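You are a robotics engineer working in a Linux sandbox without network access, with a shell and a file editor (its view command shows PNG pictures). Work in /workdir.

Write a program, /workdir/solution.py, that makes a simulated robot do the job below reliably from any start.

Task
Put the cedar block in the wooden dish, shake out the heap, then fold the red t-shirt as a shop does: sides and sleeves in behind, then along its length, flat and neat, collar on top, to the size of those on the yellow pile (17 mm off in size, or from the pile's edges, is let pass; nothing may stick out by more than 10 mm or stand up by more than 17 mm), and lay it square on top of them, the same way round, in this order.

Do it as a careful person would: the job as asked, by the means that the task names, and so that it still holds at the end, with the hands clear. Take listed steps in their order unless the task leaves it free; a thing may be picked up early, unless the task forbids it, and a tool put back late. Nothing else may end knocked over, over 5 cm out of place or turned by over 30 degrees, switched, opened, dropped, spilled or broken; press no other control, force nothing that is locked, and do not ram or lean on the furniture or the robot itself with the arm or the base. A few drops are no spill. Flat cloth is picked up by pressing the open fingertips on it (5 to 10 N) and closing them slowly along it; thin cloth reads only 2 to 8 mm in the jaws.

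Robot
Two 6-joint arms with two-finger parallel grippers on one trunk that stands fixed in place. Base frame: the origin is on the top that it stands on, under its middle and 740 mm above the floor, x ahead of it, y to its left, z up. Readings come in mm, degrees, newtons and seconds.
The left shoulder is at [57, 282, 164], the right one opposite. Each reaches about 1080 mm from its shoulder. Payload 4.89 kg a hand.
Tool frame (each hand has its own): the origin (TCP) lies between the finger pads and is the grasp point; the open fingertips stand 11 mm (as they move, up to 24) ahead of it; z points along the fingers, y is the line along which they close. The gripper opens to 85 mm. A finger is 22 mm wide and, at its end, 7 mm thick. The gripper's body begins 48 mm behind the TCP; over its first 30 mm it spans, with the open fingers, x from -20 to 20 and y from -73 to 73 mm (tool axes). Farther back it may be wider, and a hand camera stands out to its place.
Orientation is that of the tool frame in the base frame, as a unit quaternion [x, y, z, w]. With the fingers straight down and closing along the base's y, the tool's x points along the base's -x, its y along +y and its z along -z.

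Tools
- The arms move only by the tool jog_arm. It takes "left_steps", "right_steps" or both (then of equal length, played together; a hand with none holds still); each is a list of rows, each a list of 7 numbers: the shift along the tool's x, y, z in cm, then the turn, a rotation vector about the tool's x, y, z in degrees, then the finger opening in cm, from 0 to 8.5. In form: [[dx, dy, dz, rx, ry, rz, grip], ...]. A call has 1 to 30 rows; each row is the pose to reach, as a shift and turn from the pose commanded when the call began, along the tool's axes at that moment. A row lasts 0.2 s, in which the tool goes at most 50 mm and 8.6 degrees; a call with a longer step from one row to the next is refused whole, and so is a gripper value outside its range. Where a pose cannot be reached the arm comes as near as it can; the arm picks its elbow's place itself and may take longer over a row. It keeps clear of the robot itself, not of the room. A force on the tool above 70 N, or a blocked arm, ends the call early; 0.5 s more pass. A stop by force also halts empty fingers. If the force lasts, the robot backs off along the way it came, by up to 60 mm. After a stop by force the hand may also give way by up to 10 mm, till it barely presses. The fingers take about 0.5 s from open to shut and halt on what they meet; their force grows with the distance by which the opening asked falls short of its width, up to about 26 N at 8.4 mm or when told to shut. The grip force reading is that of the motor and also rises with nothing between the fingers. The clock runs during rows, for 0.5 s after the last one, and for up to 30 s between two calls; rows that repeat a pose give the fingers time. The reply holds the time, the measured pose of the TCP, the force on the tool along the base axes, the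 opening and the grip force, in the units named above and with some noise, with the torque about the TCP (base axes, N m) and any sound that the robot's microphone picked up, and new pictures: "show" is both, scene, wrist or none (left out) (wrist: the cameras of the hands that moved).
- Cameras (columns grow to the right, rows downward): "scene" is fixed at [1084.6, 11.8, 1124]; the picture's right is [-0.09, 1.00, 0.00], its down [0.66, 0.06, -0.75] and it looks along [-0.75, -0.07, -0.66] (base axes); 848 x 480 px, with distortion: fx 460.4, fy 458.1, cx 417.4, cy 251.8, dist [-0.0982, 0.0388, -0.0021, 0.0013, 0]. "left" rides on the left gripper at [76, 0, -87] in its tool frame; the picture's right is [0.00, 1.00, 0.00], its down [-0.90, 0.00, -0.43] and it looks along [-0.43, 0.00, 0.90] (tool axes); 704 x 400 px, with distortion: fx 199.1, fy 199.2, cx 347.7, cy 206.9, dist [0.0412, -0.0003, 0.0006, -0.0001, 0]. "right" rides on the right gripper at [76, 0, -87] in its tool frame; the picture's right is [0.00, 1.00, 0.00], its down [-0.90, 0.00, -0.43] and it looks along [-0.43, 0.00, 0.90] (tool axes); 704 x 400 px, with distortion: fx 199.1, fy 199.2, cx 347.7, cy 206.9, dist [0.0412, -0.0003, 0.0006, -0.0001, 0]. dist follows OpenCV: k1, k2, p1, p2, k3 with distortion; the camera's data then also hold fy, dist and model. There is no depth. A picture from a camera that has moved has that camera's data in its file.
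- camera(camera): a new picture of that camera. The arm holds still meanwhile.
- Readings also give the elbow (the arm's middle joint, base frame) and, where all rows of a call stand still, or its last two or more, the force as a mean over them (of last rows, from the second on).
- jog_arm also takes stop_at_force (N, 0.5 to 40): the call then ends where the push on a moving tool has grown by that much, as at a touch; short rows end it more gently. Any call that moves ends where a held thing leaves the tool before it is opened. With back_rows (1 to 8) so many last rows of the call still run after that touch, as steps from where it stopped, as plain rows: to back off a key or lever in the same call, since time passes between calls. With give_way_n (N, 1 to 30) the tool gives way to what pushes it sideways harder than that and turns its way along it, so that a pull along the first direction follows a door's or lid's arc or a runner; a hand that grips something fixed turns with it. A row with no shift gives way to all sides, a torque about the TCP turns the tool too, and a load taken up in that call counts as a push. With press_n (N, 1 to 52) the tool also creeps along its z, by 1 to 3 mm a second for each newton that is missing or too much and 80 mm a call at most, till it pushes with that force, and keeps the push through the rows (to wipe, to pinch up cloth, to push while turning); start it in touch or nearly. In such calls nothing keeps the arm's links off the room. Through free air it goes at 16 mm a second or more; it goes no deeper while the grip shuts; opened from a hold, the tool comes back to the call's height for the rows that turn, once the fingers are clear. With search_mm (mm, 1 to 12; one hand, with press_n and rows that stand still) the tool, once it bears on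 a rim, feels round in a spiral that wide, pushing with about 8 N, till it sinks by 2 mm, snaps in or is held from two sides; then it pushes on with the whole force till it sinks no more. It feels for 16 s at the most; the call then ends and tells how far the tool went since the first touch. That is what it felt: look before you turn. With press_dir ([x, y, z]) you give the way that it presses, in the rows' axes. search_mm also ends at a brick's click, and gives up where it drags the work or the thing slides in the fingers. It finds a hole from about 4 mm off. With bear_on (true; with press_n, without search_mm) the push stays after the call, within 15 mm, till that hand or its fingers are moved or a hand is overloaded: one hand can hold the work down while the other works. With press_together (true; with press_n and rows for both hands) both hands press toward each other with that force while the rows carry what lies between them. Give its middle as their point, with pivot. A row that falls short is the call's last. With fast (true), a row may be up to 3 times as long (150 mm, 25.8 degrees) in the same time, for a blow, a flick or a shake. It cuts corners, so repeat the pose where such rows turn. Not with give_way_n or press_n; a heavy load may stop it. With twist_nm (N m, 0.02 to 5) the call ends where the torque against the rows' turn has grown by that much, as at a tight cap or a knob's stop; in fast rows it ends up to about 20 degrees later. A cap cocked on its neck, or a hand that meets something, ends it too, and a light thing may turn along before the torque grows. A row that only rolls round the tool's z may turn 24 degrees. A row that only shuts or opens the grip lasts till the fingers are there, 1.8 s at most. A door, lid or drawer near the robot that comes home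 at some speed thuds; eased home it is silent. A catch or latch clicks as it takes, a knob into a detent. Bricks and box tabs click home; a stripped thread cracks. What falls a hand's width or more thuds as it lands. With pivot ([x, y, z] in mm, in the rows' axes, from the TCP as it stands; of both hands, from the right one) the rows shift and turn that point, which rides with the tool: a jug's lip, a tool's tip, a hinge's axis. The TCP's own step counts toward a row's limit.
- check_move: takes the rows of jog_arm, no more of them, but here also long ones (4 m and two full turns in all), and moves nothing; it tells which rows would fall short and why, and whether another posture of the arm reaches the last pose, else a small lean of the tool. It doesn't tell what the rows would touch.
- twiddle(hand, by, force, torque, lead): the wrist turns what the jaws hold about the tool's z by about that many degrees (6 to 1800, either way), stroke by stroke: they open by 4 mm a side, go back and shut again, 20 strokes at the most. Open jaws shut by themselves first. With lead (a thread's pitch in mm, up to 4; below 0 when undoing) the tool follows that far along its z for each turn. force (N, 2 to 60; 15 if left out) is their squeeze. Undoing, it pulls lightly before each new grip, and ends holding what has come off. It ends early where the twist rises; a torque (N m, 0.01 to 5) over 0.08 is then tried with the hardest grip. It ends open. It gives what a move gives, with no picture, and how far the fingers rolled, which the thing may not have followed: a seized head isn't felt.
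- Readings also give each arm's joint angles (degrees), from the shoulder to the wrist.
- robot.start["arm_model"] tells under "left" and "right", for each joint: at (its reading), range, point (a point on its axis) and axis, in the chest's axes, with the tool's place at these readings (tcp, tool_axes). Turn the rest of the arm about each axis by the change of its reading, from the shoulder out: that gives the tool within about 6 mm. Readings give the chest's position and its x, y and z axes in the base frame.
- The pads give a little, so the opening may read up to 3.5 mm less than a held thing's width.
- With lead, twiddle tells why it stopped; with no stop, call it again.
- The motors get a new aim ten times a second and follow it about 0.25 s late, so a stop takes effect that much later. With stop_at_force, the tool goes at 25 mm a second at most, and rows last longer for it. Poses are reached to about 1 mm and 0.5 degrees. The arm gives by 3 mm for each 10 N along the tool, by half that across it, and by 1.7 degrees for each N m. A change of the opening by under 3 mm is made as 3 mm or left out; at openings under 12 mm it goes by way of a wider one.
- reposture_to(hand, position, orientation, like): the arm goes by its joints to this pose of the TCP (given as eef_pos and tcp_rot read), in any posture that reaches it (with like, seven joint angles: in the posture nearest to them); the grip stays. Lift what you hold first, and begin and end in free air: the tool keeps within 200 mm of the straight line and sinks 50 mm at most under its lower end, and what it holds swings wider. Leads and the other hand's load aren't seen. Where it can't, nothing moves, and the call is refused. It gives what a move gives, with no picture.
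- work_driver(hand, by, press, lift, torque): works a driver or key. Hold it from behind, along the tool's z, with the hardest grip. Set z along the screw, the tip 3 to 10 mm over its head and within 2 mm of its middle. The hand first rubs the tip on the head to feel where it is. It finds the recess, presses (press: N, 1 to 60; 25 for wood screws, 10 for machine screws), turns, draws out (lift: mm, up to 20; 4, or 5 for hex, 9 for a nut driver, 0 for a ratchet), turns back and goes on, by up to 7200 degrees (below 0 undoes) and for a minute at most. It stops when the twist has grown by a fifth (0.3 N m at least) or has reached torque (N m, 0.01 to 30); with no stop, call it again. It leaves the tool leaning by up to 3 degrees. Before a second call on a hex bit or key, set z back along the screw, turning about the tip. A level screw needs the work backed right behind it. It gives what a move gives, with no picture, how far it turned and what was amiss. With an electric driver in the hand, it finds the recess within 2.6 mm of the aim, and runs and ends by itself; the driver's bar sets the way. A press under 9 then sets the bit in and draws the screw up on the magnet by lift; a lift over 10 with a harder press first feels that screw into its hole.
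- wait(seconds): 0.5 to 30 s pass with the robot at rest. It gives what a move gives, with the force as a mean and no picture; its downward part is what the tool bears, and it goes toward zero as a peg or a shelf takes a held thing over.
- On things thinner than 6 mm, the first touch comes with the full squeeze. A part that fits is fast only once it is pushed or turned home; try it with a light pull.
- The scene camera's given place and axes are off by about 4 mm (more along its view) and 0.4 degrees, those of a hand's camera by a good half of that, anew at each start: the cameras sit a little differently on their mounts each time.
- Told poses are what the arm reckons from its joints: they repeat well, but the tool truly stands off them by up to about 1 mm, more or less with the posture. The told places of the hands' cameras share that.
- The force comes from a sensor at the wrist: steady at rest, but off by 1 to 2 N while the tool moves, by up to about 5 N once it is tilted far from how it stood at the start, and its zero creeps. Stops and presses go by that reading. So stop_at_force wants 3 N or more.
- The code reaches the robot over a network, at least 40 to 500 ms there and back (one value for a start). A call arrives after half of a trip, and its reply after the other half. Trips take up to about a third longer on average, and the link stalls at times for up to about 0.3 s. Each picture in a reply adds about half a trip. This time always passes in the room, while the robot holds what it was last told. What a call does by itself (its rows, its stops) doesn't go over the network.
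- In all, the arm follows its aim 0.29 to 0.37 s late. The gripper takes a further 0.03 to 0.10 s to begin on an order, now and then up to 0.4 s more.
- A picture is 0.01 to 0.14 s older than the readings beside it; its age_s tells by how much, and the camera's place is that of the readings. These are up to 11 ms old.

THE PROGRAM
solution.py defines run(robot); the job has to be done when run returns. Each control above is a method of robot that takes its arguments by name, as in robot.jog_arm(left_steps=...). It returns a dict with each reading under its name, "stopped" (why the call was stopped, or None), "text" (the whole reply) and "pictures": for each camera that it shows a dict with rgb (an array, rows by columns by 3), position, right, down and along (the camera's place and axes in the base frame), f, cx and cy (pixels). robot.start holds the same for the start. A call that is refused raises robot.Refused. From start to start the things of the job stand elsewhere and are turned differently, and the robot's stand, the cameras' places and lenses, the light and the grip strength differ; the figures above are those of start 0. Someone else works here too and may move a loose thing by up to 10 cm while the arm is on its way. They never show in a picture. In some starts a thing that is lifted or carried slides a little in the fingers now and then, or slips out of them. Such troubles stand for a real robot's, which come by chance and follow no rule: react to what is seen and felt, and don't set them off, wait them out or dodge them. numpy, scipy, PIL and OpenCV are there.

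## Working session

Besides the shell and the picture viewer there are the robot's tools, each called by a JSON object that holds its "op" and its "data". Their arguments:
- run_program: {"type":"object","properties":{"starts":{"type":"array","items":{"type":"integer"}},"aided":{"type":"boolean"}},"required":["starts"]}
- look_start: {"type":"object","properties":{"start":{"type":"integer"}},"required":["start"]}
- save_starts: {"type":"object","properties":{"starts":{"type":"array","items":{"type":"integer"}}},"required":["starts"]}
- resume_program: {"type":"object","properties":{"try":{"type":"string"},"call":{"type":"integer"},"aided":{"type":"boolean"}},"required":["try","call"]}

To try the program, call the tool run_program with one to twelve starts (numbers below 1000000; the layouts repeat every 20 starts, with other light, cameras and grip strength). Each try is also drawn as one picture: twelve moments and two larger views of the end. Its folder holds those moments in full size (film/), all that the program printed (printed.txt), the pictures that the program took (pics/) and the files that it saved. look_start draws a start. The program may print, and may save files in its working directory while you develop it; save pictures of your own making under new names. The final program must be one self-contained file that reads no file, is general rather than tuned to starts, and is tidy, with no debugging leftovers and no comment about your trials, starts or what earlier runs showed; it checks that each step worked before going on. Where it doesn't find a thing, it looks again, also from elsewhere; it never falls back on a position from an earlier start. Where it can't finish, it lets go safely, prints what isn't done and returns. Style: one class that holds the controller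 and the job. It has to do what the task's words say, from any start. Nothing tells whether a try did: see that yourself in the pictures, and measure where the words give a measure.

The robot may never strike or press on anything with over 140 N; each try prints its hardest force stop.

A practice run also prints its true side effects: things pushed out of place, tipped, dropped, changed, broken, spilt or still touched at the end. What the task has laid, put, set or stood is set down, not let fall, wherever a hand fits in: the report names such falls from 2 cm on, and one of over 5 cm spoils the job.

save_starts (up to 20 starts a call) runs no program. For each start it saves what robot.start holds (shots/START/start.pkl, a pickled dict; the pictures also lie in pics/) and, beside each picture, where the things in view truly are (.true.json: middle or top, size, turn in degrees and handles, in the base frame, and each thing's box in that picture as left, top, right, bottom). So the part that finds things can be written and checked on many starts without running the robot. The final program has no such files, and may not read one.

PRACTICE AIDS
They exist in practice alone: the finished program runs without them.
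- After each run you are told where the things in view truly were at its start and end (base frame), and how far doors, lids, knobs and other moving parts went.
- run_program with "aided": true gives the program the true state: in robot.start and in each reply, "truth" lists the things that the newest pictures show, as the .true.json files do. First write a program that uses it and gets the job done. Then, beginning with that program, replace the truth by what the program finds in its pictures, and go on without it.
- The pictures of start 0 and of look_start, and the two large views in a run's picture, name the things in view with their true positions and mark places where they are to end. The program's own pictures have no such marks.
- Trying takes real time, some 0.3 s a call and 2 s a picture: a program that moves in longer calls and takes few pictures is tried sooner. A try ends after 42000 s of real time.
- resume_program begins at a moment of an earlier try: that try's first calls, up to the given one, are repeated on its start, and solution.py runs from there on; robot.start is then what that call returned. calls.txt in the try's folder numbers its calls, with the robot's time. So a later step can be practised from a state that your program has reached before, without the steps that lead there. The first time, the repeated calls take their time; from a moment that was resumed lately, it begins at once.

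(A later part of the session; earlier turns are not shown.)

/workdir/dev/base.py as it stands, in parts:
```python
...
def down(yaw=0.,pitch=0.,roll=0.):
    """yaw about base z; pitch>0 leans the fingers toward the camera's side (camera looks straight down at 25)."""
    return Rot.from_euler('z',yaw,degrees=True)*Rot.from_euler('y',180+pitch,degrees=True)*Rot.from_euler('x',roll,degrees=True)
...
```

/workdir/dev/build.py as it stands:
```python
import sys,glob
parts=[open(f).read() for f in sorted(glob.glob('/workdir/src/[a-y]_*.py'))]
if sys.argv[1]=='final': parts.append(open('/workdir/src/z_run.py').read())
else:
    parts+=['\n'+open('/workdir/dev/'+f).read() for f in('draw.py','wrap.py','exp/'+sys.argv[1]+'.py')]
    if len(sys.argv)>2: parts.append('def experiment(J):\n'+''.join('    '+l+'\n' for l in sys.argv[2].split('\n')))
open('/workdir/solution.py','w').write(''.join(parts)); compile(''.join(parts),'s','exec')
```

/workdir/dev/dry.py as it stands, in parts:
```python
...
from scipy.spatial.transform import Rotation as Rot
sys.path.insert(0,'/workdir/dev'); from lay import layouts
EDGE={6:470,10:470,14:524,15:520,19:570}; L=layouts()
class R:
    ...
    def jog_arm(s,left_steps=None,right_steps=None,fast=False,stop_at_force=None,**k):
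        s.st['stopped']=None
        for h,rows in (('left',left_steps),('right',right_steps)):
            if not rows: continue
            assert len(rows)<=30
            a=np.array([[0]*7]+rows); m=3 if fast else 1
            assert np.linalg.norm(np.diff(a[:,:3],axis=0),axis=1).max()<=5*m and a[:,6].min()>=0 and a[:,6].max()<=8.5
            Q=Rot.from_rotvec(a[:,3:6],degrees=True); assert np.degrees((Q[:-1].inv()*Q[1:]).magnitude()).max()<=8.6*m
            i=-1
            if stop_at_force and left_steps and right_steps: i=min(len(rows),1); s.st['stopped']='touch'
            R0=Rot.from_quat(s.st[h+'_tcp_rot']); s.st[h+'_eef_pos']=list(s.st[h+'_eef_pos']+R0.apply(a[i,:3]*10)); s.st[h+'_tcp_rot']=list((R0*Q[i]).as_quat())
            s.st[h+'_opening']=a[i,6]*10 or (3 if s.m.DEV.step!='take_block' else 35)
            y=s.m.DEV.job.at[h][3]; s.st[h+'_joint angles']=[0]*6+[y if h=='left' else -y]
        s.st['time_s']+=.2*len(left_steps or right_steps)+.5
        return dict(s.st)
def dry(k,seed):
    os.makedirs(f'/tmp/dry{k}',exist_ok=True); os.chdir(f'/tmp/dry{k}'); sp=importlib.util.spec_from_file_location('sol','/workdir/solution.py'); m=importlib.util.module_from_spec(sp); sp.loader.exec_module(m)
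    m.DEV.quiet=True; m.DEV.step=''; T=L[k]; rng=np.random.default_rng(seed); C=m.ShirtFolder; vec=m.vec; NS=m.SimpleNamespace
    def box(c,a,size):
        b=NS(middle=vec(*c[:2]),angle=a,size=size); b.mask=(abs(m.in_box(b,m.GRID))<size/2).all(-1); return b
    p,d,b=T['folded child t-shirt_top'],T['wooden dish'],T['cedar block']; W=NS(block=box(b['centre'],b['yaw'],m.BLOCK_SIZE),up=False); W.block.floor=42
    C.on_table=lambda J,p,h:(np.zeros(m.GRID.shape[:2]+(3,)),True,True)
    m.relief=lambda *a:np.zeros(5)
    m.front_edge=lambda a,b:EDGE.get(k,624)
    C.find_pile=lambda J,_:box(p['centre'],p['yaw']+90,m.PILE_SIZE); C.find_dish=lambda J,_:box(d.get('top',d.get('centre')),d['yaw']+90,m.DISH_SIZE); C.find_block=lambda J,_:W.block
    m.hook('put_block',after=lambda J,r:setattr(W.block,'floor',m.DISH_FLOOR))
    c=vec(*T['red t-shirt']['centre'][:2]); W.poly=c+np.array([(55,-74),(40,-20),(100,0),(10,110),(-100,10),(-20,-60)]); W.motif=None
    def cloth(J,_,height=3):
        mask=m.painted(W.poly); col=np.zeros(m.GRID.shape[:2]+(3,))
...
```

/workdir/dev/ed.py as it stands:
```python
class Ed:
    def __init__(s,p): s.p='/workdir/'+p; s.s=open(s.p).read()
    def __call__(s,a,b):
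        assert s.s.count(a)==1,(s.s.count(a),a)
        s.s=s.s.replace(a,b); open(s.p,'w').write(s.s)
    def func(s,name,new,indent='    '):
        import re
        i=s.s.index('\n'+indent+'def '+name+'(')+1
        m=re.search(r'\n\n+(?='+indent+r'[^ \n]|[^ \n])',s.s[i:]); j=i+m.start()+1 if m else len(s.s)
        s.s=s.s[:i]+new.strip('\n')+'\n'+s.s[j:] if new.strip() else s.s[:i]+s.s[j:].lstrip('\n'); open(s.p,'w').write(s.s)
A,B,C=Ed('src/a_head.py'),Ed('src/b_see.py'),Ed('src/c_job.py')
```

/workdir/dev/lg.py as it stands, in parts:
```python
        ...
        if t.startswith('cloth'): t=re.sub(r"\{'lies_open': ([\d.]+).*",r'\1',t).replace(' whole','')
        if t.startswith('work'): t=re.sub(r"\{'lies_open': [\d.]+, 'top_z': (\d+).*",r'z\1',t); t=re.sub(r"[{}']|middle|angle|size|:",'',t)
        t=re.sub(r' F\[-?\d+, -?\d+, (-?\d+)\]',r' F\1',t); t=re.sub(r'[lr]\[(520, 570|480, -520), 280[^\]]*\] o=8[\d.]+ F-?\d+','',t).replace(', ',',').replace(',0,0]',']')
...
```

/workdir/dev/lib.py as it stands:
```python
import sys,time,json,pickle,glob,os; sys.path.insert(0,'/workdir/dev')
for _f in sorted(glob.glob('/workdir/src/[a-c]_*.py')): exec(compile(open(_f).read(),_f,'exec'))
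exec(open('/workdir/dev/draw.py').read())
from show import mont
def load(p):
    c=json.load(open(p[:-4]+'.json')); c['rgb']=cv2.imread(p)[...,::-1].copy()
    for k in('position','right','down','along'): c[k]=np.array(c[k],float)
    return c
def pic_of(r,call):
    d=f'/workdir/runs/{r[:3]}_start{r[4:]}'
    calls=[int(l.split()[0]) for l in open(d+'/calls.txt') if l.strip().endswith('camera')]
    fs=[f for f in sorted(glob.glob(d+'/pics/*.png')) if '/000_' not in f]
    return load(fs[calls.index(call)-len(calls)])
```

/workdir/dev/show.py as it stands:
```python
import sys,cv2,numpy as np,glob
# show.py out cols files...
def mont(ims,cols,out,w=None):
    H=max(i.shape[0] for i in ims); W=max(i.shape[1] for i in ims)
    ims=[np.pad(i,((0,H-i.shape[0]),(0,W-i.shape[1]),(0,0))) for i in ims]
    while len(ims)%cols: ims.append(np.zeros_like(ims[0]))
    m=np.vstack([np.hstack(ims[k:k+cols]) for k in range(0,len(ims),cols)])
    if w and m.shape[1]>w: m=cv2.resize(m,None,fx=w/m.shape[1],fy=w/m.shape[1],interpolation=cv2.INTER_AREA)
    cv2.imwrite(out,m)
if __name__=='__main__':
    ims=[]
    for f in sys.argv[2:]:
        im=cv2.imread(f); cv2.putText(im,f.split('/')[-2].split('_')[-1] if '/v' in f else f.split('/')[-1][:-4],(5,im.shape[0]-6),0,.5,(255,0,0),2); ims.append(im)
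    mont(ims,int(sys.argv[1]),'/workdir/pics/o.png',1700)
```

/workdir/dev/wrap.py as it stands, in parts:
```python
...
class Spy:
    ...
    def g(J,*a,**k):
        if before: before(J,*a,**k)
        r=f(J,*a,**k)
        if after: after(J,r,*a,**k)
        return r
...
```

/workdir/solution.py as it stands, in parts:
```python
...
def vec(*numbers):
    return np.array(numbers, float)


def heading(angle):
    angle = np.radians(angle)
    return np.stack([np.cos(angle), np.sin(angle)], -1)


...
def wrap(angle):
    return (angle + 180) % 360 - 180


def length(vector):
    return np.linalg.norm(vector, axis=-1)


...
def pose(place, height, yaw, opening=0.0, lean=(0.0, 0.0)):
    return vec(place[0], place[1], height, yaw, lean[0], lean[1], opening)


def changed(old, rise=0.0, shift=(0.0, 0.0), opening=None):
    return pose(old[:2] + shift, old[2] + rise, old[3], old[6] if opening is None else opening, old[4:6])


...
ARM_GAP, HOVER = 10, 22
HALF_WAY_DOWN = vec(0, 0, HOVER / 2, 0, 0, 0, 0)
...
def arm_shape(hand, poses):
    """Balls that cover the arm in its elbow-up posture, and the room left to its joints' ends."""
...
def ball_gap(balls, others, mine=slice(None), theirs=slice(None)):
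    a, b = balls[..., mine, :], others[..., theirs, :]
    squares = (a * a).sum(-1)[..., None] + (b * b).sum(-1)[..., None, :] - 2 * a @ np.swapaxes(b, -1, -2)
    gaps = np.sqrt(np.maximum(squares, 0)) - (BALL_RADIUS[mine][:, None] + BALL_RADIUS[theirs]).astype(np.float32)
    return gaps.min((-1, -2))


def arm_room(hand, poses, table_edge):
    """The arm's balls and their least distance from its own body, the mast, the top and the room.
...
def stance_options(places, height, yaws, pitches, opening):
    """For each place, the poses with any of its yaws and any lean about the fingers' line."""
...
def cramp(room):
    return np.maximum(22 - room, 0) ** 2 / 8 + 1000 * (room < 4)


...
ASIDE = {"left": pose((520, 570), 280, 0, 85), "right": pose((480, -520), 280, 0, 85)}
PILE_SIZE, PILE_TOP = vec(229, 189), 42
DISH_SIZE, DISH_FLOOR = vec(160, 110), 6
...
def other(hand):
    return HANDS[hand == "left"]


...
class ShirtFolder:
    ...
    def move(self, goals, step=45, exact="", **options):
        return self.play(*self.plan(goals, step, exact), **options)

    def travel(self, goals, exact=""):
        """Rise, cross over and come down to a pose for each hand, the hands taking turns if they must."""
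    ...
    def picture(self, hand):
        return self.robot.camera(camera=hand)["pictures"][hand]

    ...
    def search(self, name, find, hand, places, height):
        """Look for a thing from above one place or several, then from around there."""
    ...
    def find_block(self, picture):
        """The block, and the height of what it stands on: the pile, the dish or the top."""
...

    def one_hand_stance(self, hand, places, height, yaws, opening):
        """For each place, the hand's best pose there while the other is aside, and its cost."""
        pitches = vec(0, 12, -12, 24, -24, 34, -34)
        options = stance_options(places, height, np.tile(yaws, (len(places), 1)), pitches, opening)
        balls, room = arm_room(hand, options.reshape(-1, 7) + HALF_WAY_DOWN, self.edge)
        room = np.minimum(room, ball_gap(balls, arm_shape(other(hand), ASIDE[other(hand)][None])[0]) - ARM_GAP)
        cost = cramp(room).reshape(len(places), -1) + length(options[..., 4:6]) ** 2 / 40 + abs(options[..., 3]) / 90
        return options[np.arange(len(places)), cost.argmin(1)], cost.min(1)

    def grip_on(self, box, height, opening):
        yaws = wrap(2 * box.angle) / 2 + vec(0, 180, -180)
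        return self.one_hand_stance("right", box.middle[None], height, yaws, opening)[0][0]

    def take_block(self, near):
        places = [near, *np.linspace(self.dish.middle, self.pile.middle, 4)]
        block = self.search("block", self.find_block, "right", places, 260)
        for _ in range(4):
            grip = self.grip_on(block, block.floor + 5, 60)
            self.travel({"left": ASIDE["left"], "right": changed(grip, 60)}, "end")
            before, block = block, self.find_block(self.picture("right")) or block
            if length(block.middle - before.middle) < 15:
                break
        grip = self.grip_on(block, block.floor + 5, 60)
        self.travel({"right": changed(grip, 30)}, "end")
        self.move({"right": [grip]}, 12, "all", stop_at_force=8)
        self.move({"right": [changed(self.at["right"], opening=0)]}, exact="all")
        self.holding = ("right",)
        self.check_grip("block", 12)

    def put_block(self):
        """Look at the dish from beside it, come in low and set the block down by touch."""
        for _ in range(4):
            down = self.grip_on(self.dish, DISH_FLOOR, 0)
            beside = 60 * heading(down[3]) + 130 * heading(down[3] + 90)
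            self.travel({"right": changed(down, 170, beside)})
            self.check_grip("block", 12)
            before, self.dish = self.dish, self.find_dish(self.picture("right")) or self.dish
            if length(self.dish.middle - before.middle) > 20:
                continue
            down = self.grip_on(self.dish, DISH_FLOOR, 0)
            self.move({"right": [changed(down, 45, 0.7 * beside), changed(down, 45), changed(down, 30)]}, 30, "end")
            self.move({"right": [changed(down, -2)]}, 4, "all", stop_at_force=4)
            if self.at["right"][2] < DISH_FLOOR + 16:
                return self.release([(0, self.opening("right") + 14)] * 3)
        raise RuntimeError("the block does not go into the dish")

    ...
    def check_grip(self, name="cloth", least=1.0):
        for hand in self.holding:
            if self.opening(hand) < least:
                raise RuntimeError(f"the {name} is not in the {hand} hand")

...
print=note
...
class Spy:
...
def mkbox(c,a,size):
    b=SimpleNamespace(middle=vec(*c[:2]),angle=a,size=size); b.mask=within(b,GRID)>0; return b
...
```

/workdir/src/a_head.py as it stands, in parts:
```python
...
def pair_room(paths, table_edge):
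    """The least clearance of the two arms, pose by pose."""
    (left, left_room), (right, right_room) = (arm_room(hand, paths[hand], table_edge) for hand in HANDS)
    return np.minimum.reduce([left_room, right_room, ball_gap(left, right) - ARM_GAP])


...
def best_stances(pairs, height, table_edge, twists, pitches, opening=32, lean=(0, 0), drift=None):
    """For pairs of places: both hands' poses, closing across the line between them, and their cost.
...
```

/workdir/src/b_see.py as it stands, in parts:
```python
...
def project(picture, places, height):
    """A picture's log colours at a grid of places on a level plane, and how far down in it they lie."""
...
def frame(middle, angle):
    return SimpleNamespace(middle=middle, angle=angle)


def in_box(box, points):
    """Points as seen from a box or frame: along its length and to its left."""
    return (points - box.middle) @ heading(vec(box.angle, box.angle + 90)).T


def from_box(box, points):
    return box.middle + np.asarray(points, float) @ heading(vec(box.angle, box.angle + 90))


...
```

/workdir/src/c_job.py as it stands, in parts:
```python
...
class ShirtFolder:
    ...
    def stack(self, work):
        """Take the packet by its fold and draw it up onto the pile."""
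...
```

```bash
cd /workdir && cp -r src dev/src_042 && python3 - <<'E'
exec(open('/workdir/dev/ed.py').read())
C('''PILE_SIZE, PILE_TOP =''','''# Where the left hand may wait while the right one reaches across, close by the left shoulder.
WAITING = (ASIDE["left"], pose((640, 340), 330, 0, 85), pose((520, 200), 520, 0, 85))
PILE_SIZE, PILE_TOP =''')
C.func('one_hand_stance','''
    def one_hand_stance(self, hand, places, height, yaws, opening, idle=ASIDE):
        """For each place, the hand's best pose there while the other one is idle, and its cost."""
        pitches = vec(0, 12, -12, 24, -24, 34, -34)
        options = stance_options(places, height, np.tile(yaws, (len(places), 1)), pitches, opening)
        balls, room = arm_room(hand, options.reshape(-1, 7) + HALF_WAY_DOWN, self.edge)
        room = np.minimum(room, ball_gap(balls, arm_shape(other(hand), idle[other(hand)][None])[0]) - ARM_GAP)
        cost = cramp(room).reshape(len(places), -1) + length(options[..., 4:6]) ** 2 / 40 + abs(options[..., 3]) / 90
        return options[np.arange(len(places)), cost.argmin(1)], cost.min(1)
''')
C.func('grip_on','''
    def grip_on(self, box, height, opening):
        """The right hand's pose that closes across a box, and where the left hand waits meanwhile."""
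        yaws, choices = wrap(2 * box.angle) / 2 + vec(0, 180, -180), []
        for count, left in enumerate(WAITING):
            grips, cost = self.one_hand_stance("right", box.middle[None], height, yaws, opening, {"left": left})
            choices.append((cost[0] + 20 * count, grips[0], left))
        return min(choices, key=lambda choice: choice[0])[1:]
''')
C.func('take_block','''
    def take_block(self, near):
        places = [near, *np.linspace(self.dish.middle, self.pile.middle, 4)]
        block = self.search("block", self.find_block, "right", places, 260)
        for _ in range(4):
            grip, left = self.grip_on(block, block.floor + 5, 60)
            self.travel({"left": left, "right": changed(grip, 60)})
            before, block = block, self.find_block(self.picture("right")) or block
            if length(block.middle - before.middle) < 15:
                break
        grip, left = self.grip_on(block, block.floor + 5, 60)
        self.travel({"left": left, "right": changed(grip, 30)}, "end")
        self.move({"right": [grip]}, 12, "all", stop_at_force=8)
        self.move({"right": [changed(self.at["right"], opening=0)]}, exact="all")
        self.holding = ("right",)
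        self.check_grip("block", 12)
''')
C('''            down = self.grip_on(self.dish, DISH_FLOOR, 0)
            beside = 60 * heading(down[3]) + 130 * heading(down[3] + 90)
            self.travel({"right": changed(down, 170, beside)})''','''            down, left = self.grip_on(self.dish, DISH_FLOOR, 0)
            beside = 60 * heading(down[3]) + 130 * heading(down[3] + 90)
            self.travel({"left": left, "right": changed(down, 170, beside)})''')
C('''            down = self.grip_on(self.dish, DISH_FLOOR, 0)
            self.move''','''            down = self.grip_on(self.dish, DISH_FLOOR, 0)[0]
            self.move''')
E
cat > dev/dryb.py <<'E'
# kinematic dry run of the block step with the block anywhere within 100 mm
import sys; sys.path.insert(0,'/workdir/dev')
from dry import *
def go(k,seeds):
    os.makedirs(f'/tmp/dry{k}',exist_ok=True); os.chdir(f'/tmp/dry{k}'); sp=importlib.util.spec_from_file_location('sol','/workdir/solution.py'); m=importlib.util.module_from_spec(sp); sp.loader.exec_module(m)
    m.DEV.quiet=True; T=L[k]; C=m.ShirtFolder; vec=m.vec
    p,d,b=T['folded child t-shirt_top'],T['wooden dish'],T['cedar block']; bad=[]; used=[0,0,0]
    for seed in seeds:
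        rng=np.random.default_rng(seed*20+k)
        J=m.DEV.job=C(m.Spy(R(k,m))); J.edge=EDGE.get(k,624); J.pile=m.mkbox(p['centre'],p['yaw']+90,m.PILE_SIZE); J.dish=m.mkbox(d.get('top',d.get('centre')),d['yaw']+90,m.DISH_SIZE)
        J.travel({"left": m.pose((500, 250), 420, 0, 85, (8, 0)),"right": m.pose((540, -160), 470, 0, 85, (6, 0))})
        c=vec(*b['centre'][:2]); c2=c+m.heading(rng.uniform(0,360))*rng.uniform(50,100); a2=b['yaw']+rng.uniform(-30,30); n=[0]
        def fb(_):
            n[0]+=1; B=m.mkbox(c,b['yaw'],m.BLOCK_SIZE) if n[0]==1 else m.mkbox(c2,a2,m.BLOCK_SIZE); B.floor=42; return B
        J.find_block=fb; J.find_dish=lambda _:J.dish
        try:
            J.take_block(J.pile.middle); used[np.argmin([m.length(w[:3]-J.at['left'][:3]) for w in m.WAITING])]+=1; J.put_block()
        except RuntimeError as e: bad.append((seed,c2.round().tolist(),round(a2),bool(J.holding)))
    print(k,used,bad,flush=True)
for k in eval(sys.argv[1]): go(k,eval(sys.argv[2]))
E
python3 dev/build.py all; (timeout 550 python3 dev/dryb.py "[10,6,17,18,9,3,0]" "range(30)" > /tmp/b0.txt 2>&1 & timeout 550 python3 dev/dryb.py "[14,15,16,11,5,19,12]" "range(30)" > /tmp/b1.txt 2>&1; wait); cat /tmp/b0.txt /tmp/b1.txt
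```

```text
10 [18, 12, 0] []
6 [29, 1, 0] []
17 [30, 0, 0] []
18 [30, 0, 0] []
9 [30, 0, 0] []
3 [30, 0, 0] []
0 [30, 0, 0] []
14 [23, 5, 2] []
15 [29, 1, 0] []
16 [30, 0, 0] []
11 [30, 0, 0] []
5 [30, 0, 0] []
19 [30, 0, 0] []
12 [30, 0, 0] []
```

```bash
cd /workdir && grep -n 'first_side' runs/042_start146/log.txt; awk '/== first_side/{f=1} f' runs/042_start146/log.txt | cut -c1-260 | head -30; ls runs/042_start146/*.jpg | tail -22 | head -8; python3 dev/show.py 3 $(ls runs/042_start146/v*first_side.jpg | tail -1) $(ls runs/042_start146/v*work.jpg | head -2)
```

```text
92:158   509  5878 == first_side
181:    self.first_side(self.shake_out())
158   509  5878 == first_side
160   522  5997 pinched l[271, 31, 0, -64, 0, 0] o=4.1 F[0, 0, 5] r[434, -296, 0, 116, 0, 0] o=4.3 F[-1, -1, 5]
162   528  6058 hung [340, -100, 380, 90, 371] l[340, 86, 380, -90, 0, 0] o=4.1 F[-1, -1, 0] r[340, -286, 380, 90, 0, 0] o=4.3 F[0, 0, 0]
162   528  6059 lay at [177, -213, 114]
164   536  6147 release l[101, -43, 7, -66, 6, 0] o=4.1 F[0, 0, 1] r[253, -383, 7, 114, 16, 0] o=4.3 F[0, 1, 1]
167   542  6165 work one side in dn {'middle': [270, -161], 'angle': 113.5, 'size': [438, 243]} R [-119, -120, -121, -122, -152, -194, -164, -89] L [121, 121, 121, 121, 122, 122, 122, 120]  {'lies_open': 0.73, 'top_z': 30, 'own_corners': [[454, -316, 2], [301,
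167   542  6165 == second_side
169   550  6213 pinched l[387, -11, 0, -67, 0, 0] o=3.6 F[1, 1, 6] r[439, -306, 0, 113, 0, 0] o=3.2 F[1, 0, 5]
170   554  6271 release l[195, -94, 11, -67, 0, 0] o=3.6 F[-1, 0, 3] r[364, -338, 9, 113, 0, 0] o=3.2 F[0, 0, 0]
173   561  6306 work strip dn {'middle': [221, -184], 'angle': 116.3, 'size': [441, 173]} R [-83, -86, -88, -88, -87, -84, -86, -87] L [85, 86, 86, 86, 86, 87, 87, 84]  {'lies_open': 0.5, 'top_z': 32, 'own_corners': [[339, -360, 16], [294, -357, 5], [226, -33,
173   561  6306 == collar_down
173   561  6307    tight 39 42 [207, 18, 36, -154, 16, 16] [67, -41, 36, 26, 24, 8] -2.9 [[105], [-3]]
173   561  6307    tight 40 42 [207, 18, 28, -154, 18, 16] [67, -41, 28, 26, 22, 12] -7.4 [[108], [-7]]
173   561  6307    tight 41 42 [207, 18, 21, -154, 19, 15] [67, -41, 21, 26, 19, 15] -10.9 [[111], [-11]]
173   561  6307   room -10.9 {'left': [[511, 408, 275, -5, 0, 0, 32], [207, 18, 21, -154, 19, 15, 32]], 'right': [[295, -169, 372, 1, 16, 2, 32], [67, -41, 21, 26, 19, 15, 32]]}
173   561  6307 setback: the arms have no room for a move
177   566  6313 work strip dn {'middle': [220, -183], 'angle': 116.3, 'size': [441, 173]} R [-83, -86, -88, -87, -87, -83, -87, -87] L [87, 87, 86, 86, 87, 87, 87, 84]  {'lies_open': 0.5, 'top_z': 32, 'own_corners': [[339, -360, 16], [294, -357, 5], [226, -33,
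177   566  6313 == collar_down
177   566  6315    tight 41 44 [207, 18, 36, -154, 16, 16] [66, -39, 36, 26, 24, 8] -4.3 [[105], [-4]]
177   566  6315    tight 42 44 [207, 18, 28, -154, 18, 15] [66, -39, 28, 26, 22, 11] -8.7 [[108], [-9]]
177   566  6315    tight 43 44 [207, 18, 21, -154, 19, 15] [66, -39, 21, 26, 19, 15] -12.2 [[111], [-12]]
177   566  6315   room -12.2 {'left': [[511, 408, 275, -5, 0, 0, 32], [207, 18, 21, -154, 19, 15, 32]], 'right': [[283, -181, 372, 1, 16, 8, 32], [66, -39, 21, 26, 19, 15, 32]]}
177   566  6315 setback: the arms have no room for a move
181   571  6320 work strip dn {'middle': [221, -183], 'angle': 116.2, 'size': [440, 173]} R [-84, -86, -87, -88, -87, -84, -87, -86] L [86, 86, 86, 87, 86, 88, 87, 85]  {'lies_open': 0.5, 'top_z': 32, 'own_corners': [[339, -360, 16], [294, -357, 5], [226, -33,
181   571  6320 == collar_down
181   571  6321    tight 41 44 [208, 18, 36, -154, 16, 16] [67, -39, 36, 26, 24, 8] -3.9 [[105], [-4]]
181   571  6321    tight 42 44 [208, 18, 28, -154, 18, 15] [67, -39, 28, 26, 22, 11] -8.3 [[108], [-8]]
181   571  6321    tight 43 44 [208, 18, 21, -154, 19, 15] [67, -39, 21, 26, 19, 15] -11.7 [[112], [-12]]
181   571  6321   room -11.7 {'left': [[511, 408, 275, -5, 0, 0, 32], [208, 18, 21, -154, 19, 15, 32]], 'right': [[283, -180, 372, 1, 16, 8, 32], [67, -39, 21, 26, 19, 15, 32]]}
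181   571  6321 setback: the arms have no room for a move
runs/042_start146/v046_open_up.jpg
runs/042_start146/v057_open_up.jpg
runs/042_start146/v065_draw_out.jpg
runs/042_start146/v074_open_up.jpg
runs/042_start146/v085_open_up.jpg
runs/042_start146/v095_relay.jpg
runs/042_start146/v107_relay.jpg
runs/042_start146/v117_relay.jpg
```

View /workdir/pics/o.png

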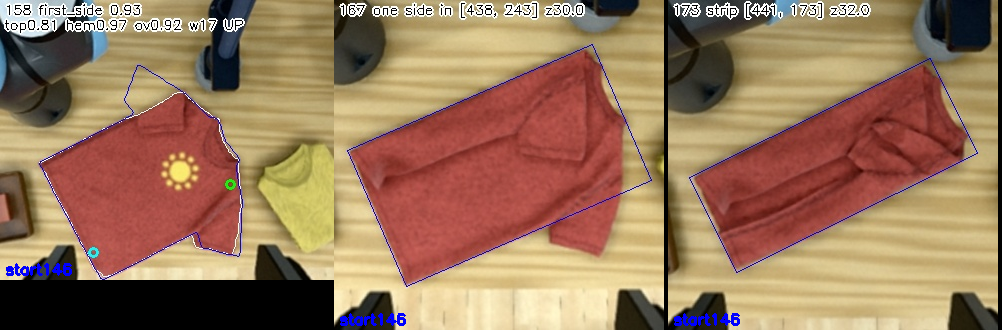

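```bash
cd /workdir && cat > dev/drag.py <<'E'
import re,glob,sys,numpy as np
def hd(a): return np.array([np.cos(np.radians(a)),np.sin(np.radians(a))])
def W(l):
    m=re.search(r"work (.*?) (UP|dn) (\{.*?\}) R (\[.*?\]) L (\[.*?\])",l); d=eval(m[3]); d.update(st=m[1],R=np.array(eval(m[4])),L=np.array(eval(m[5]))); return d
for r in sys.argv[1:]:
  for d in sorted(glob.glob(f'runs/{r}_*')):
    L=open(d+'/log.txt').read().split('\n')
    for i,l in enumerate(L):
        if '== second_side' in l:
            a=W(L[i-1]); nx=[x for x in L[i:] if ' work ' in x]
            if not nx: continue
            b=W(nx[0]); pin=[x for x in L[i:i+6] if 'pinched' in x]; rel=[x for x in L[i:i+8] if 'release' in x]
            n=hd(a['angle']+90); dr=[]
            for u in(-185,185):
                p=np.array(b['middle'])+u*hd(b['angle'])+b['size'][1]/2*hd(b['angle']+90); dr.append(round((p-a['middle'])@n-a['size'][1]/2))
            pk=[W(x) for x in nx[1:3]]
            print(d[5:8],d[14:].ljust(3),'hem',(a['L']-a['R'])[1],'max',(a['L']-a['R']).max(),'->',b['L']-b['R'],'drag',dr,re.findall(r'o=([\d.]+)',pin[0]) if pin else '',re.findall(r'F\[.*?(-?\d+)\]',rel[0]) if rel else '',[p['size'] for p in pk])
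E
python3 dev/drag.py 036 037 038 039 040 041 042
```

```text
036 100 hem 239 max 320 -> [182 182 185 187 188 184 187 187] drag [0, -2] ['3.6', '2.1'] ['2', '0'] [[226, 186], [214, 206]]
036 101 hem 228 max 320 -> [162 170 176 178 178 178 177 177] drag [5, -14] ['2.3', '3.5'] ['1', '2'] [[232, 183], [225, 182]]
036 103 hem 235 max 314 -> [177 182 184 181 185 185 189 194] drag [-1, -2] ['3.2', '2.4'] ['1', '1'] [[232, 199], [221, 209]]
036 105 hem 251 max 326 -> [169 176 181 184 185 179 181 173] drag [-1, -3] ['3.2', '2.4'] ['1', '0'] [[219, 190], [210, 191]]
036 107 hem 233 max 313 -> [165 171 177 180 179 182 184 188] drag [6, -7] ['3.9', '2.3'] ['1', '1'] [[222, 183], [222, 180]]
036 109 hem 233 max 320 -> [177 179 178 179 180 180 183 183] drag [1, -1] ['2.9', '2.4'] ['2', '0'] [[229, 183], [224, 188]]
036 113 hem 235 max 324 -> [177 177 177 181 180 181 184 188] drag [4, -3] ['4.0', '4.0'] ['1', '2'] [[232, 186], [230, 183]]
036 114 hem 231 max 313 -> [153 170 181 183 183 179 180 174] drag [15, 12] ['3.2', '2.4'] ['2', '2'] [[228, 180], [225, 180]]
036 115 hem 237 max 332 -> [169 173 176 178 179 178 182 180] drag [2, -3] ['3.1', '2.5'] ['2', '1'] [[220, 183], [221, 177]]
036 119 hem 230 max 318 -> [173 175 174 176 174 174 177 178] drag [1, 7] ['2.4', '2.4'] ['2', '1'] [[220, 182], [221, 177]]
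038 102 hem 232 max 295 -> [174 175 173 175 173 171 175 175] drag [-1, 0] ['3.6', '2.5'] ['2', '2'] [[235, 189], [231, 198]]
038 108 hem 239 max 331 -> [169 175 175 173 175 171 173 177] drag [-1, -1] ['3.2', '3.5'] ['1', '1'] [[231, 178], [229, 184]]
038 111 hem 242 max 331 -> [168 173 174 174 176 175 176 169] drag [-2, -3] ['2.7', '2.4'] ['1', '2'] [[230, 181], [228, 185]]
038 112 hem 243 max 331 -> [175 173 175 176 177 174 177 181] drag [-1, -1] ['4.5', '2.4'] ['2', '2'] [[231, 180], [224, 185]]
038 116 hem 234 max 323 -> [179 181 180 180 178 175 180 171] drag [-3, 3] ['2.9', '3.2'] ['1', '1'] [[218, 185], [209, 191]]
038 117 hem 238 max 314 -> [163 170 172 171 173 170 173 172] drag [0, 3] ['3.7', '4.1'] ['2', '1'] [[226, 176], [220, 177]]
038 118 hem 248 max 325 -> [167 176 175 176 177 175 176 178] drag [-3, 0] ['2.7', '3.7'] ['2', '2'] [[228, 184], [223, 181]]
038 130 hem 234 max 315 -> [170 175 175 178 178 173 176 175] drag [-6, 18] ['3.9', '2.5'] ['2', '0'] [[229, 187], [225, 193]]
042 140 hem 249 max 327 -> [173 172 171 171 171 167 171 168] drag [-6, 5] ['2.0', '3.6'] ['2', '2'] [[230, 174], [226, 174]]
042 141 hem 236 max 330 -> [161 168 172 172 172 173 177 167] drag [4, -4] ['2.0', '2.4'] ['0', '1'] [[232, 179], [231, 178]]
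042 143 hem 230 max 310 -> [168 170 165 169 170 168 173 177] drag [0, 15] ['3.2', '2.9'] ['2', '1'] [[232, 176], [227, 184]]
042 145 hem 236 max 321 -> [179 176 179 179 177 177 177 181] drag [-1, -1] ['3.6', '3.6'] ['1', '1'] [[233, 183], [231, 188]]
042 146 hem 241 max 316 -> [168 172 174 174 173 171 173 171] drag [10, 28] ['3.6', '3.2'] ['3', '0'] [[441, 173], [440, 173]]
042 147 hem 249 max 307 -> [173 174 179 181 180 177 178 181] drag [-5, 27] ['4.0', '2.3'] ['2', '1'] [[230, 185], [231, 184]]
042 149 hem 237 max 322 -> [172 176 174 172 175 177 179 180] drag [-1, 0] ['2.0', '4.0'] ['1', '1'] [[230, 178], [234, 180]]
042 150 hem 238 max 317 -> [167 174 174 174 176 173 176 165] drag [-2, -2] ['2.4', '2.4'] ['1', '1'] []
042 153 hem 240 max 314 -> [161 166 173 174 173 170 173 173] drag [-3, 11] ['3.7', '4.0'] ['2', '1'] [[233, 177], [227, 172]]
042 155 hem 244 max 313 -> [169 176 179 182 183 179 183 176] drag [2, -5] ['2.5', '2.8'] ['1', '2'] [[233, 178], [228, 175]]
042 159 hem 245 max 301 -> [175 178 181 182 181 178 177 174] drag [-4, 0] ['3.5', '2.4'] ['0', '0'] [[225, 185], [227, 180]]
```

```bash
cd /workdir && cat > /tmp/t1.py <<'E'
exec(open('/workdir/dev/lib.py').read())
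import re
edge=470
for sh in (0,15,30):
  places=np.array([(207,18),(67,-41)],float)+sh*heading(206); way=heading(296)
  for tw in ((0,),(0,180,-180)):
    for pit in ((0,12,-12,24,-24),(0,12,-12,24,-24,36,-36)):
        st,c=best_stances(places[None],0.5,edge,vec(*tw)+3,pit,lean=-5*way,drift=10*way)
        print(sh,tw,st[0,:,:6].round().tolist(),c.round(),pair_room({'left':st[0,:1],'right':st[0,1:]},edge).round())
def W(l):
    m=re.search(r"work (.*?) (UP|dn) (\{.*?\}) R (\[.*?\]) L (\[.*?\])",l); d=eval(m[3]); return d
for d in sorted(glob.glob('runs/03[68]_*')+glob.glob('runs/042_*')):
    L=open(d+'/log.txt').read().split('\n')
    for i,l in enumerate(L):
        if '== collar_down' in l and 'pinched' in L[i+1]:
            lay=eval([x for x in L[:i] if 'lay at' in x][-1].split('lay at ')[1]); P=np.array([eval(x)[:2] for x in re.findall(r'[lr](\[.*?\])',L[i+1])],float)
            q=in_box(frame(vec(*lay[:2]),lay[2]),P)+(200,89); print(d[5:],q.round().tolist()); break
E
python3 /tmp/t1.py
```

```text
0 (0,) [[207.0, 18.0, 0.0, -154.0, 19.0, 15.0], [67.0, -41.0, 0.0, 26.0, 19.0, 15.0]] [1171.] [-12.]
0 (0,) [[207.0, 18.0, 0.0, -154.0, 30.0, 20.0], [67.0, -41.0, 0.0, 26.0, 30.0, 20.0]] [1169.] [-6.]
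0 (0, 180, -180) [[207.0, 18.0, 0.0, -154.0, 19.0, 15.0], [67.0, -41.0, 0.0, 26.0, 19.0, 15.0]] [1171.] [-12.]
0 (0, 180, -180) [[207.0, 18.0, 0.0, -154.0, 30.0, 20.0], [67.0, -41.0, 0.0, 26.0, 30.0, 20.0]] [1169.] [-6.]
15 (0,) [[194.0, 11.0, 0.0, -154.0, 19.0, 15.0], [54.0, -48.0, 0.0, 26.0, 19.0, 15.0]] [1263.] [-23.]
15 (0,) [[194.0, 11.0, 0.0, -154.0, 30.0, 20.0], [54.0, -48.0, 0.0, 26.0, 30.0, 20.0]] [1253.] [-16.]
15 (0, 180, -180) [[194.0, 11.0, 0.0, -154.0, 19.0, 15.0], [54.0, -48.0, 0.0, 26.0, 19.0, 15.0]] [1263.] [-23.]
15 (0, 180, -180) [[194.0, 11.0, 0.0, -154.0, 30.0, 20.0], [54.0, -48.0, 0.0, 26.0, 30.0, 20.0]] [1253.] [-16.]
30 (0,) [[180.0, 5.0, 0.0, -154.0, 19.0, 15.0], [40.0, -54.0, 0.0, 26.0, 19.0, 15.0]] [1391.] [-36.]
30 (0,) [[180.0, 5.0, 0.0, -154.0, 30.0, 20.0], [40.0, -54.0, 0.0, 26.0, 30.0, 20.0]] [1344.] [-27.]
30 (0, 180, -180) [[180.0, 5.0, 0.0, -154.0, 19.0, 15.0], [40.0, -54.0, 0.0, 26.0, 19.0, 15.0]] [1391.] [-36.]
30 (0, 180, -180) [[180.0, 5.0, 0.0, -154.0, 30.0, 20.0], [40.0, -54.0, 0.0, 26.0, 30.0, 20.0]] [1344.] [-27.]
036_start100 [[391.0, -73.0], [394.0, 78.0]]
036_start101 [[375.0, -68.0], [384.0, 84.0]]
036_start103 [[383.0, -82.0], [392.0, 70.0]]
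036_start105 [[391.0, -65.0], [387.0, 87.0]]
036_start107 [[386.0, -73.0], [393.0, 79.0]]
036_start109 [[388.0, -69.0], [388.0, 84.0]]
036_start113 [[388.0, -71.0], [389.0, 81.0]]
036_start114 [[382.0, -46.0], [386.0, 106.0]]
036_start115 [[386.0, -64.0], [386.0, 89.0]]
036_start119 [[390.0, -58.0], [387.0, 94.0]]
038_start102 [[361.0, -71.0], [383.0, 81.0]]
038_start108 [[372.0, -63.0], [380.0, 89.0]]
038_start111 [[383.0, -65.0], [389.0, 87.0]]
038_start112 [[395.0, -63.0], [391.0, 89.0]]
038_start116 [[393.0, -61.0], [383.0, 90.0]]
038_start117 [[387.0, -43.0], [381.0, 109.0]]
038_start118 [[384.0, -61.0], [382.0, 91.0]]
042_start140 [[394.0, -52.0], [391.0, 99.0]]
042_start141 [[373.0, -62.0], [386.0, 90.0]]
042_start143 [[387.0, -47.0], [385.0, 105.0]]
042_start145 [[383.0, -65.0], [385.0, 87.0]]
042_start147 [[396.0, -39.0], [389.0, 114.0]]
042_start149 [[380.0, -62.0], [378.0, 91.0]]
042_start153 [[385.0, -55.0], [386.0, 98.0]]
042_start155 [[388.0, -61.0], [394.0, 90.0]]
042_start159 [[382.0, -68.0], [389.0, 84.0]]
```

```bash
cd /workdir && grep -H relief runs/03[68]_*/log.txt runs/042_*/log.txt | sed "s/runs.//;s/{'lies.*'top_z': \([0-9]*\).*/z\1/" | cut -c1-150; grep ONPILE runs/042_*/log.txt | sed "s/runs.//;s/R \[.*ONPILE//;s/{'lies.*'top_z': \([0-9]*\).*/z\1/" | cut -c1-220; python3 - <<'E'
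exec(open('/workdir/dev/lib.py').read())
import re
ims=[]
for r in ('042_153','042_141','042_155'):
    L=open(f'/workdir/runs/042_start{r[4:]}/log.txt').read().split('\n')
    c=int([l for l in L if 'relief' in l][0].split()[0])
    for k in (c-4,c):
        ims.append(pic_of(r,k)['rgb'][:300,150:550,::-1])
cv2.imwrite('pics/o.png',cv2.resize(np.vstack([np.hstack(ims[0::2]),np.hstack(ims[1::2])]),None,fx=1.2,fy=1.2))
E
```

```text
036_start109/log.txt:122   349  3923 relief [54, 60, 66, 68, 110] z69
036_start114/log.txt:123   394  4331 relief [58, 62, 68, 70, 110] z73
036_start115/log.txt:110   307  3537 relief [56, 62, 68, 70, 110] z73
036_start119/log.txt:109   297  3379 relief [62, 66, 70, 72, 74] z73
038_start102/log.txt:110   330  3867 relief [60, 64, 72, 76, 110] z78
038_start108/log.txt:112   320  3781 relief [54, 60, 66, 68, 108] z74
038_start111/log.txt:172   580  5471 relief [58, 64, 66, 68, 110] z71
038_start112/log.txt:102   295  3419 relief [58, 62, 68, 68, 110] z71
038_start118/log.txt:170   560  5634 relief [50, 56, 64, 66, 68] z77
042_start141/log.txt:110   320  3457 relief [52, 62, 70, 72, 72] z75
042_start143/log.txt:102   290  3274 relief [54, 60, 64, 66, 104] z72
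042_start145/log.txt:102   294  3169 relief [54, 60, 64, 66, 110] z69
042_start147/log.txt:150   493  5191 relief [58, 64, 70, 74, 110] z76
042_start149/log.txt:102   278  3055 relief [52, 58, 68, 70, 72] z77
042_start153/log.txt:146   406  4276 relief [56, 60, 72, 76, 76] z79
042_start155/log.txt:121   332  3737 relief [52, 60, 66, 68, 68] z73
042_start159/log.txt:130   403  4015 relief [54, 58, 68, 70, 70] z74
042_start140/log.txt:144   483  4976 work packet UP {'middle': [482, 258], 'angle': -15.9, 'size': [226, 174]}  [3, -10, -3, -6] off [6, 1] turn -4.4 z81
042_start140/log.txt:149   498  5091 work packet UP {'middle': [483, 257], 'angle': -15.7, 'size': [225, 174]}  [5, -10, -3, -6] off [7, 1] turn -4.2 z76
042_start141/log.txt: 98   297  3322 work packet UP {'middle': [423, 153], 'angle': 3.4, 'size': [221, 183]}  [0, -8, -1, -1] off [4, -2] turn -1.6 z79
042_start141/log.txt:103   313  3449 work packet UP {'middle': [423, 154], 'angle': 3.7, 'size': [224, 183]}  [1, -6, -2, -1] off [4, -1] turn -1.3 z75
042_start143/log.txt: 90   268  3136 work packet UP {'middle': [464, 270], 'angle': 12.6, 'size': [227, 184]}  [0, -3, -4, 5] off [1, -3] turn 1.8 z75
042_start143/log.txt: 95   284  3267 work packet UP {'middle': [465, 271], 'angle': 12.5, 'size': [228, 185]}  [0, -3, -4, 5] off [1, -3] turn 1.6 z72
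042_start145/log.txt: 90   272  3042 work packet UP {'middle': [479, 226], 'angle': 4.5, 'size': [231, 188]}  [3, -5, -4, 11] off [4, -6] turn 2.1 z71
042_start145/log.txt: 95   288  3161 work packet UP {'middle': [478, 226], 'angle': 3.5, 'size': [229, 188]}  [2, -5, -3, 10] off [3, -6] turn 1.1 z69
042_start147/log.txt:138   470  5091 work packet UP {'middle': [488, 180], 'angle': 2.1, 'size': [226, 189]}  [8, -10, 2, 0] off [10, 2] turn 2.1 z78
042_start147/log.txt:143   486  5183 work packet UP {'middle': [488, 179], 'angle': 1.5, 'size': [227, 190]}  [8, -10, 2, 0] off [10, 1] turn 1.5 z76
042_start149/log.txt: 90   258  2902 work packet UP {'middle': [435, 283], 'angle': 18.6, 'size': [234, 180]}  [-3, 3, -2, -3] off [-4, 0] turn -2.2 z79
042_start149/log.txt: 95   273  3048 work packet UP {'middle': [434, 283], 'angle': 18.9, 'size': [235, 181]}  [-3, 5, -2, -2] off [-5, 0] turn -2.0 z77
042_start153/log.txt:134   387  4167 work packet UP {'middle': [443, 154], 'angle': -21.2, 'size': [232, 180]}  [-2, 0, 6, -5] off [-1, 4] turn -4.3 z80
042_start153/log.txt:139   401  4270 work packet UP {'middle': [443, 154], 'angle': -21.2, 'size': [232, 182]}  [0, 0, 6, -5] off [-1, 4] turn -4.2 z79
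042_start155/log.txt:109   313  3614 work packet UP {'middle': [340, 207], 'angle': 5.3, 'size': [225, 177]}  [5, -12, 6, -11] off [8, 9] turn -1.8 z76
042_start155/log.txt:114   328  3730 work packet UP {'middle': [339, 206], 'angle': 4.9, 'size': [227, 180]}  [6, -11, 6, -10] off [6, 7] turn -2.2 z73
042_start159/log.txt:118   379  3904 work packet UP {'middle': [398, 115], 'angle': 9.3, 'size': [229, 188]}  [0, -1, 3, 0] off [1, 2] turn 2.2 z78
042_start159/log.txt:123   395  4007 work packet UP {'middle': [398, 115], 'angle': 9.6, 'size': [232, 189]}  [0, 1, 3, 2] off [1, 1] turn 2.5 z74
```

View /workdir/pics/o.png

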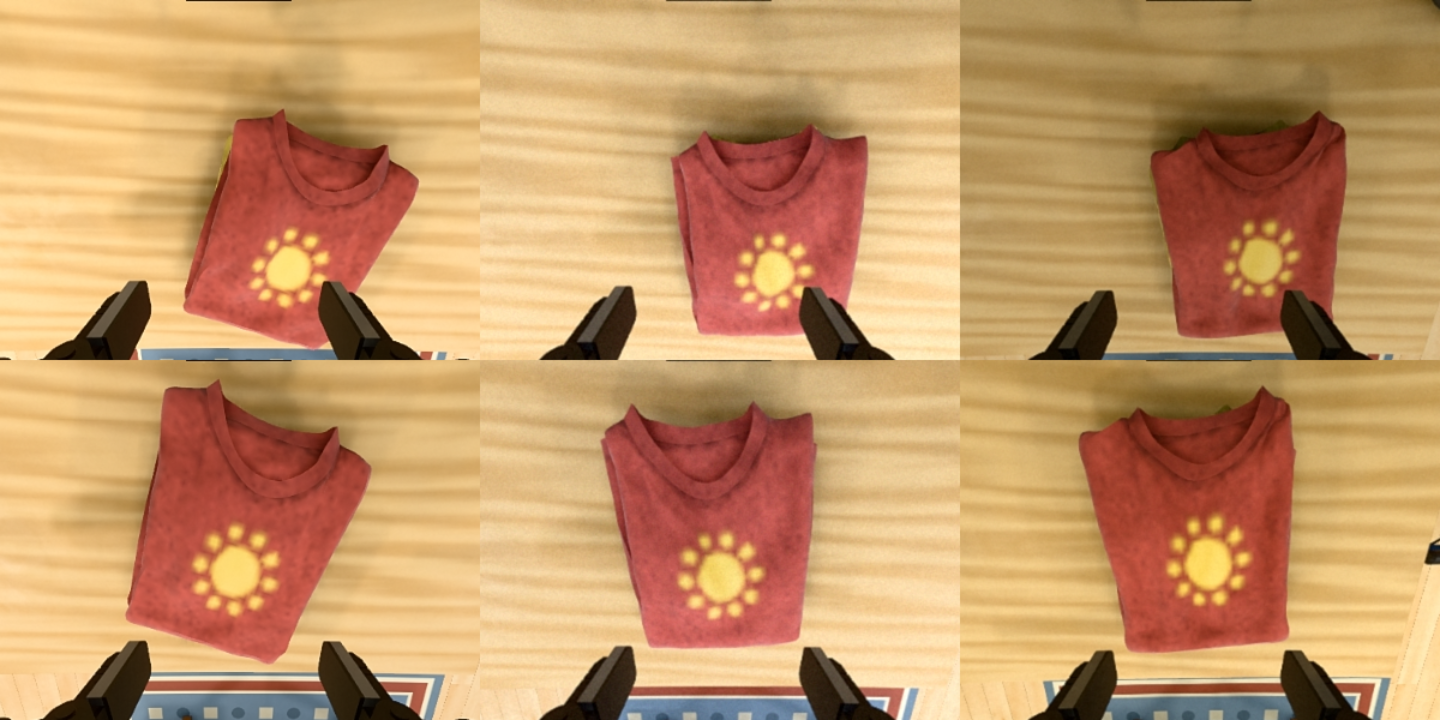

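```bash
cd /workdir && cat > dev/hm2.py <<'E'
exec(open('/workdir/dev/lib.py').read())
import re
ims=[]
for d in sum((sorted(glob.glob(f'/workdir/runs/{r}_*')) for r in sys.argv[1:]),[]):
    L=open(d+'/log.txt').read().split('\n'); r=d[14:17]+'_'+d[23:]
    for i,l in enumerate(L):
      if 'relief' in l and 'File' not in l:
        c=int(l.split()[0]); w=eval(re.search(r"(\{.*?\}) R",[x for x in L[:i] if ' work ' in x][-1])[1])
        box=SimpleNamespace(middle=vec(*w['middle']),angle=w['angle'],size=vec(*w['size']))
        pics=[pic_of(r,k) for k in(c-4,c-2,c)]
        places=from_box(box,np.stack(np.meshgrid(np.arange(-126,126,1.5),np.arange(-105,105,1.5)),-1)); H=42+np.arange(0,50,2); ag=[]
        for h in H:
            im=np.array([project(p,places,h)[0].mean(-1) for p in pics]); g=ndimage.gaussian_filter(im,(0,.7,.7))-ndimage.gaussian_filter(im,(0,3,3)); g/=np.sqrt(ndimage.gaussian_filter(g**2,(0,3,3)))+1e-3; ag.append(ndimage.gaussian_filter(g.mean(0)**2,5))
        Z=ndimage.median_filter(H[np.argmax(ag,0)],5)
        col=cv2.applyColorMap(np.clip((Z-48)/30*255,0,255).astype(np.uint8),cv2.COLORMAP_JET)
        tex=np.clip(np.exp(project(pics[2],places,62)[0])-6,0,255)[...,::-1].astype(np.uint8)
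        t=cv2.resize(np.vstack([tex,col]),None,fx=1.4,fy=1.4); cv2.putText(t,r+' z'+(re.findall(r"top_z': (\d+)",l)+[''])[0],(2,12),0,.45,(0,0,0),1); ims.append(t)
ims+=[ims[0]*0]*(-len(ims)%6)
cv2.imwrite('/workdir/pics/o.png',np.vstack([np.hstack(ims[i:i+6]) for i in range(0,len(ims),6)]))
E
python3 dev/hm2.py 038 042 036
```

```text
(no output)
```

View /workdir/pics/o.png

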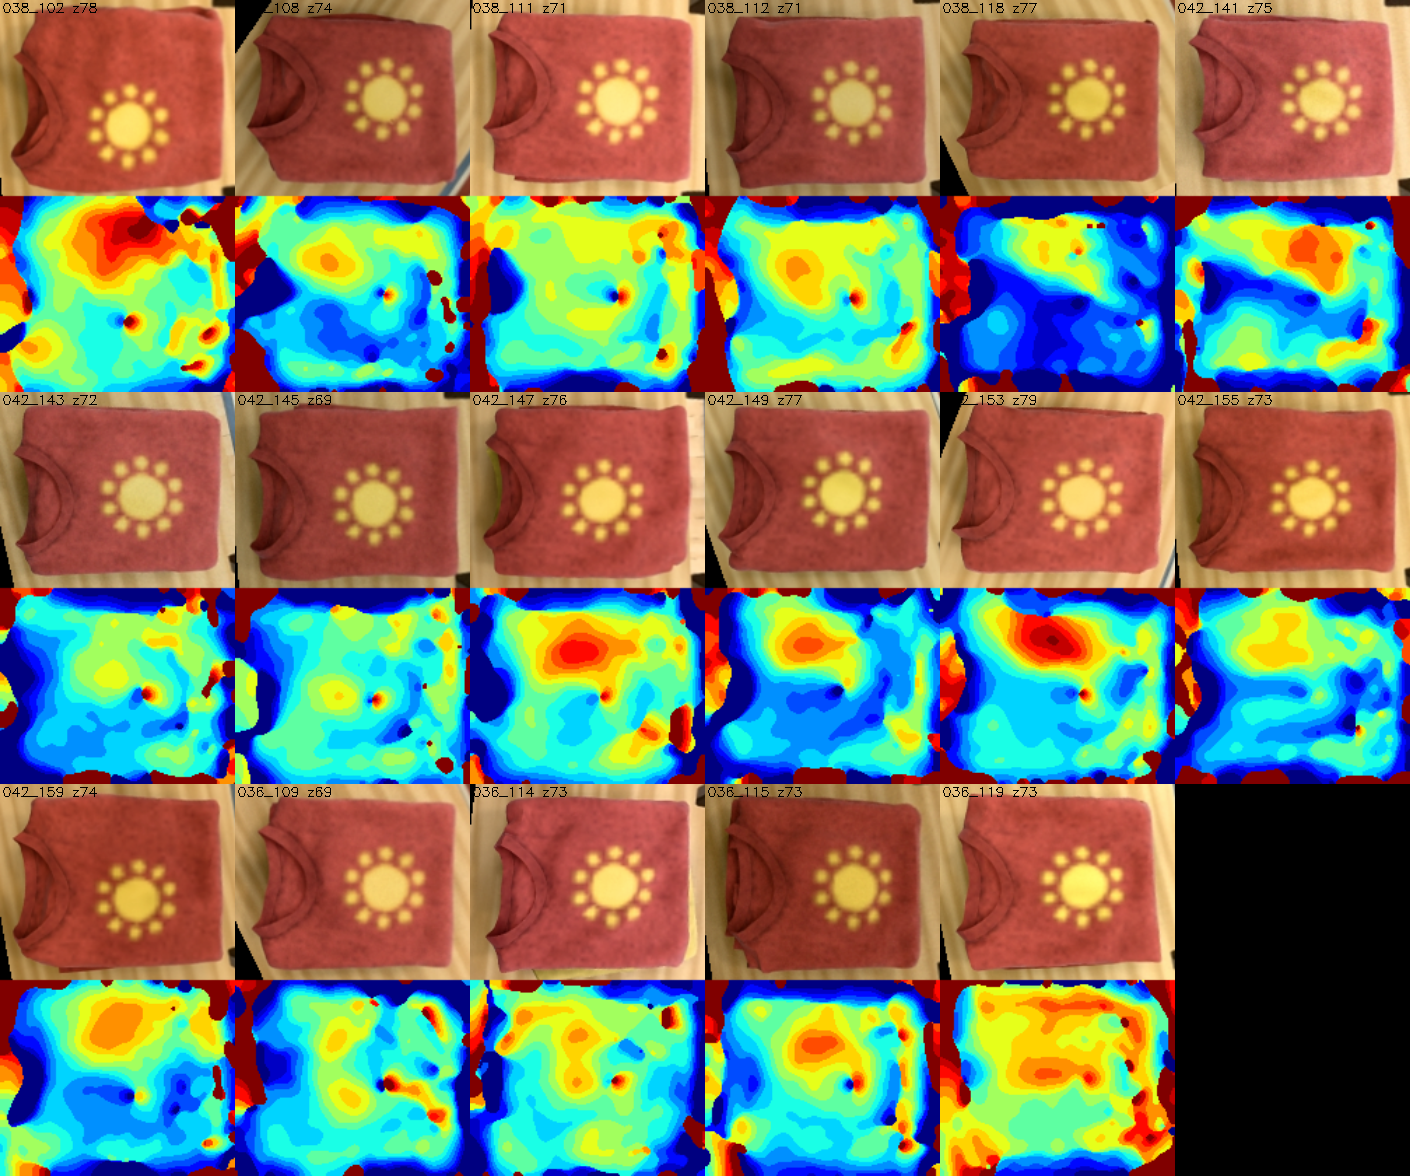

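```bash
cd /workdir && grep -n -A12 'def second_side' dev/src_036/c_job.py | tail -6; python3 dev/show.py 4 $(ls runs/036_start100/v*work.jpg | head -4) $(ls runs/036_start103/v*work.jpg | head -4) $(ls runs/042_start153/v*work.jpg | head -4) $(ls runs/042_start150/v*work.jpg | head -2) $(ls runs/042_start149/v*work.jpg | head -2)
```

```text
599-        feet = np.array([(hem + 16, side + 22), cuff + (0, 32)])
600-        targets = feet * FLIP + 2 * np.outer((max(fold - 178, side + 52), fold - 189), (0, 1))
601-        self.work = frame(from_box(work, (0, fold - 91)), work.angle)
602-        self.fold_over(from_box(work, feet), from_box(work, targets), (9, 11))
603-
604-    def collar_down(self, work):
```

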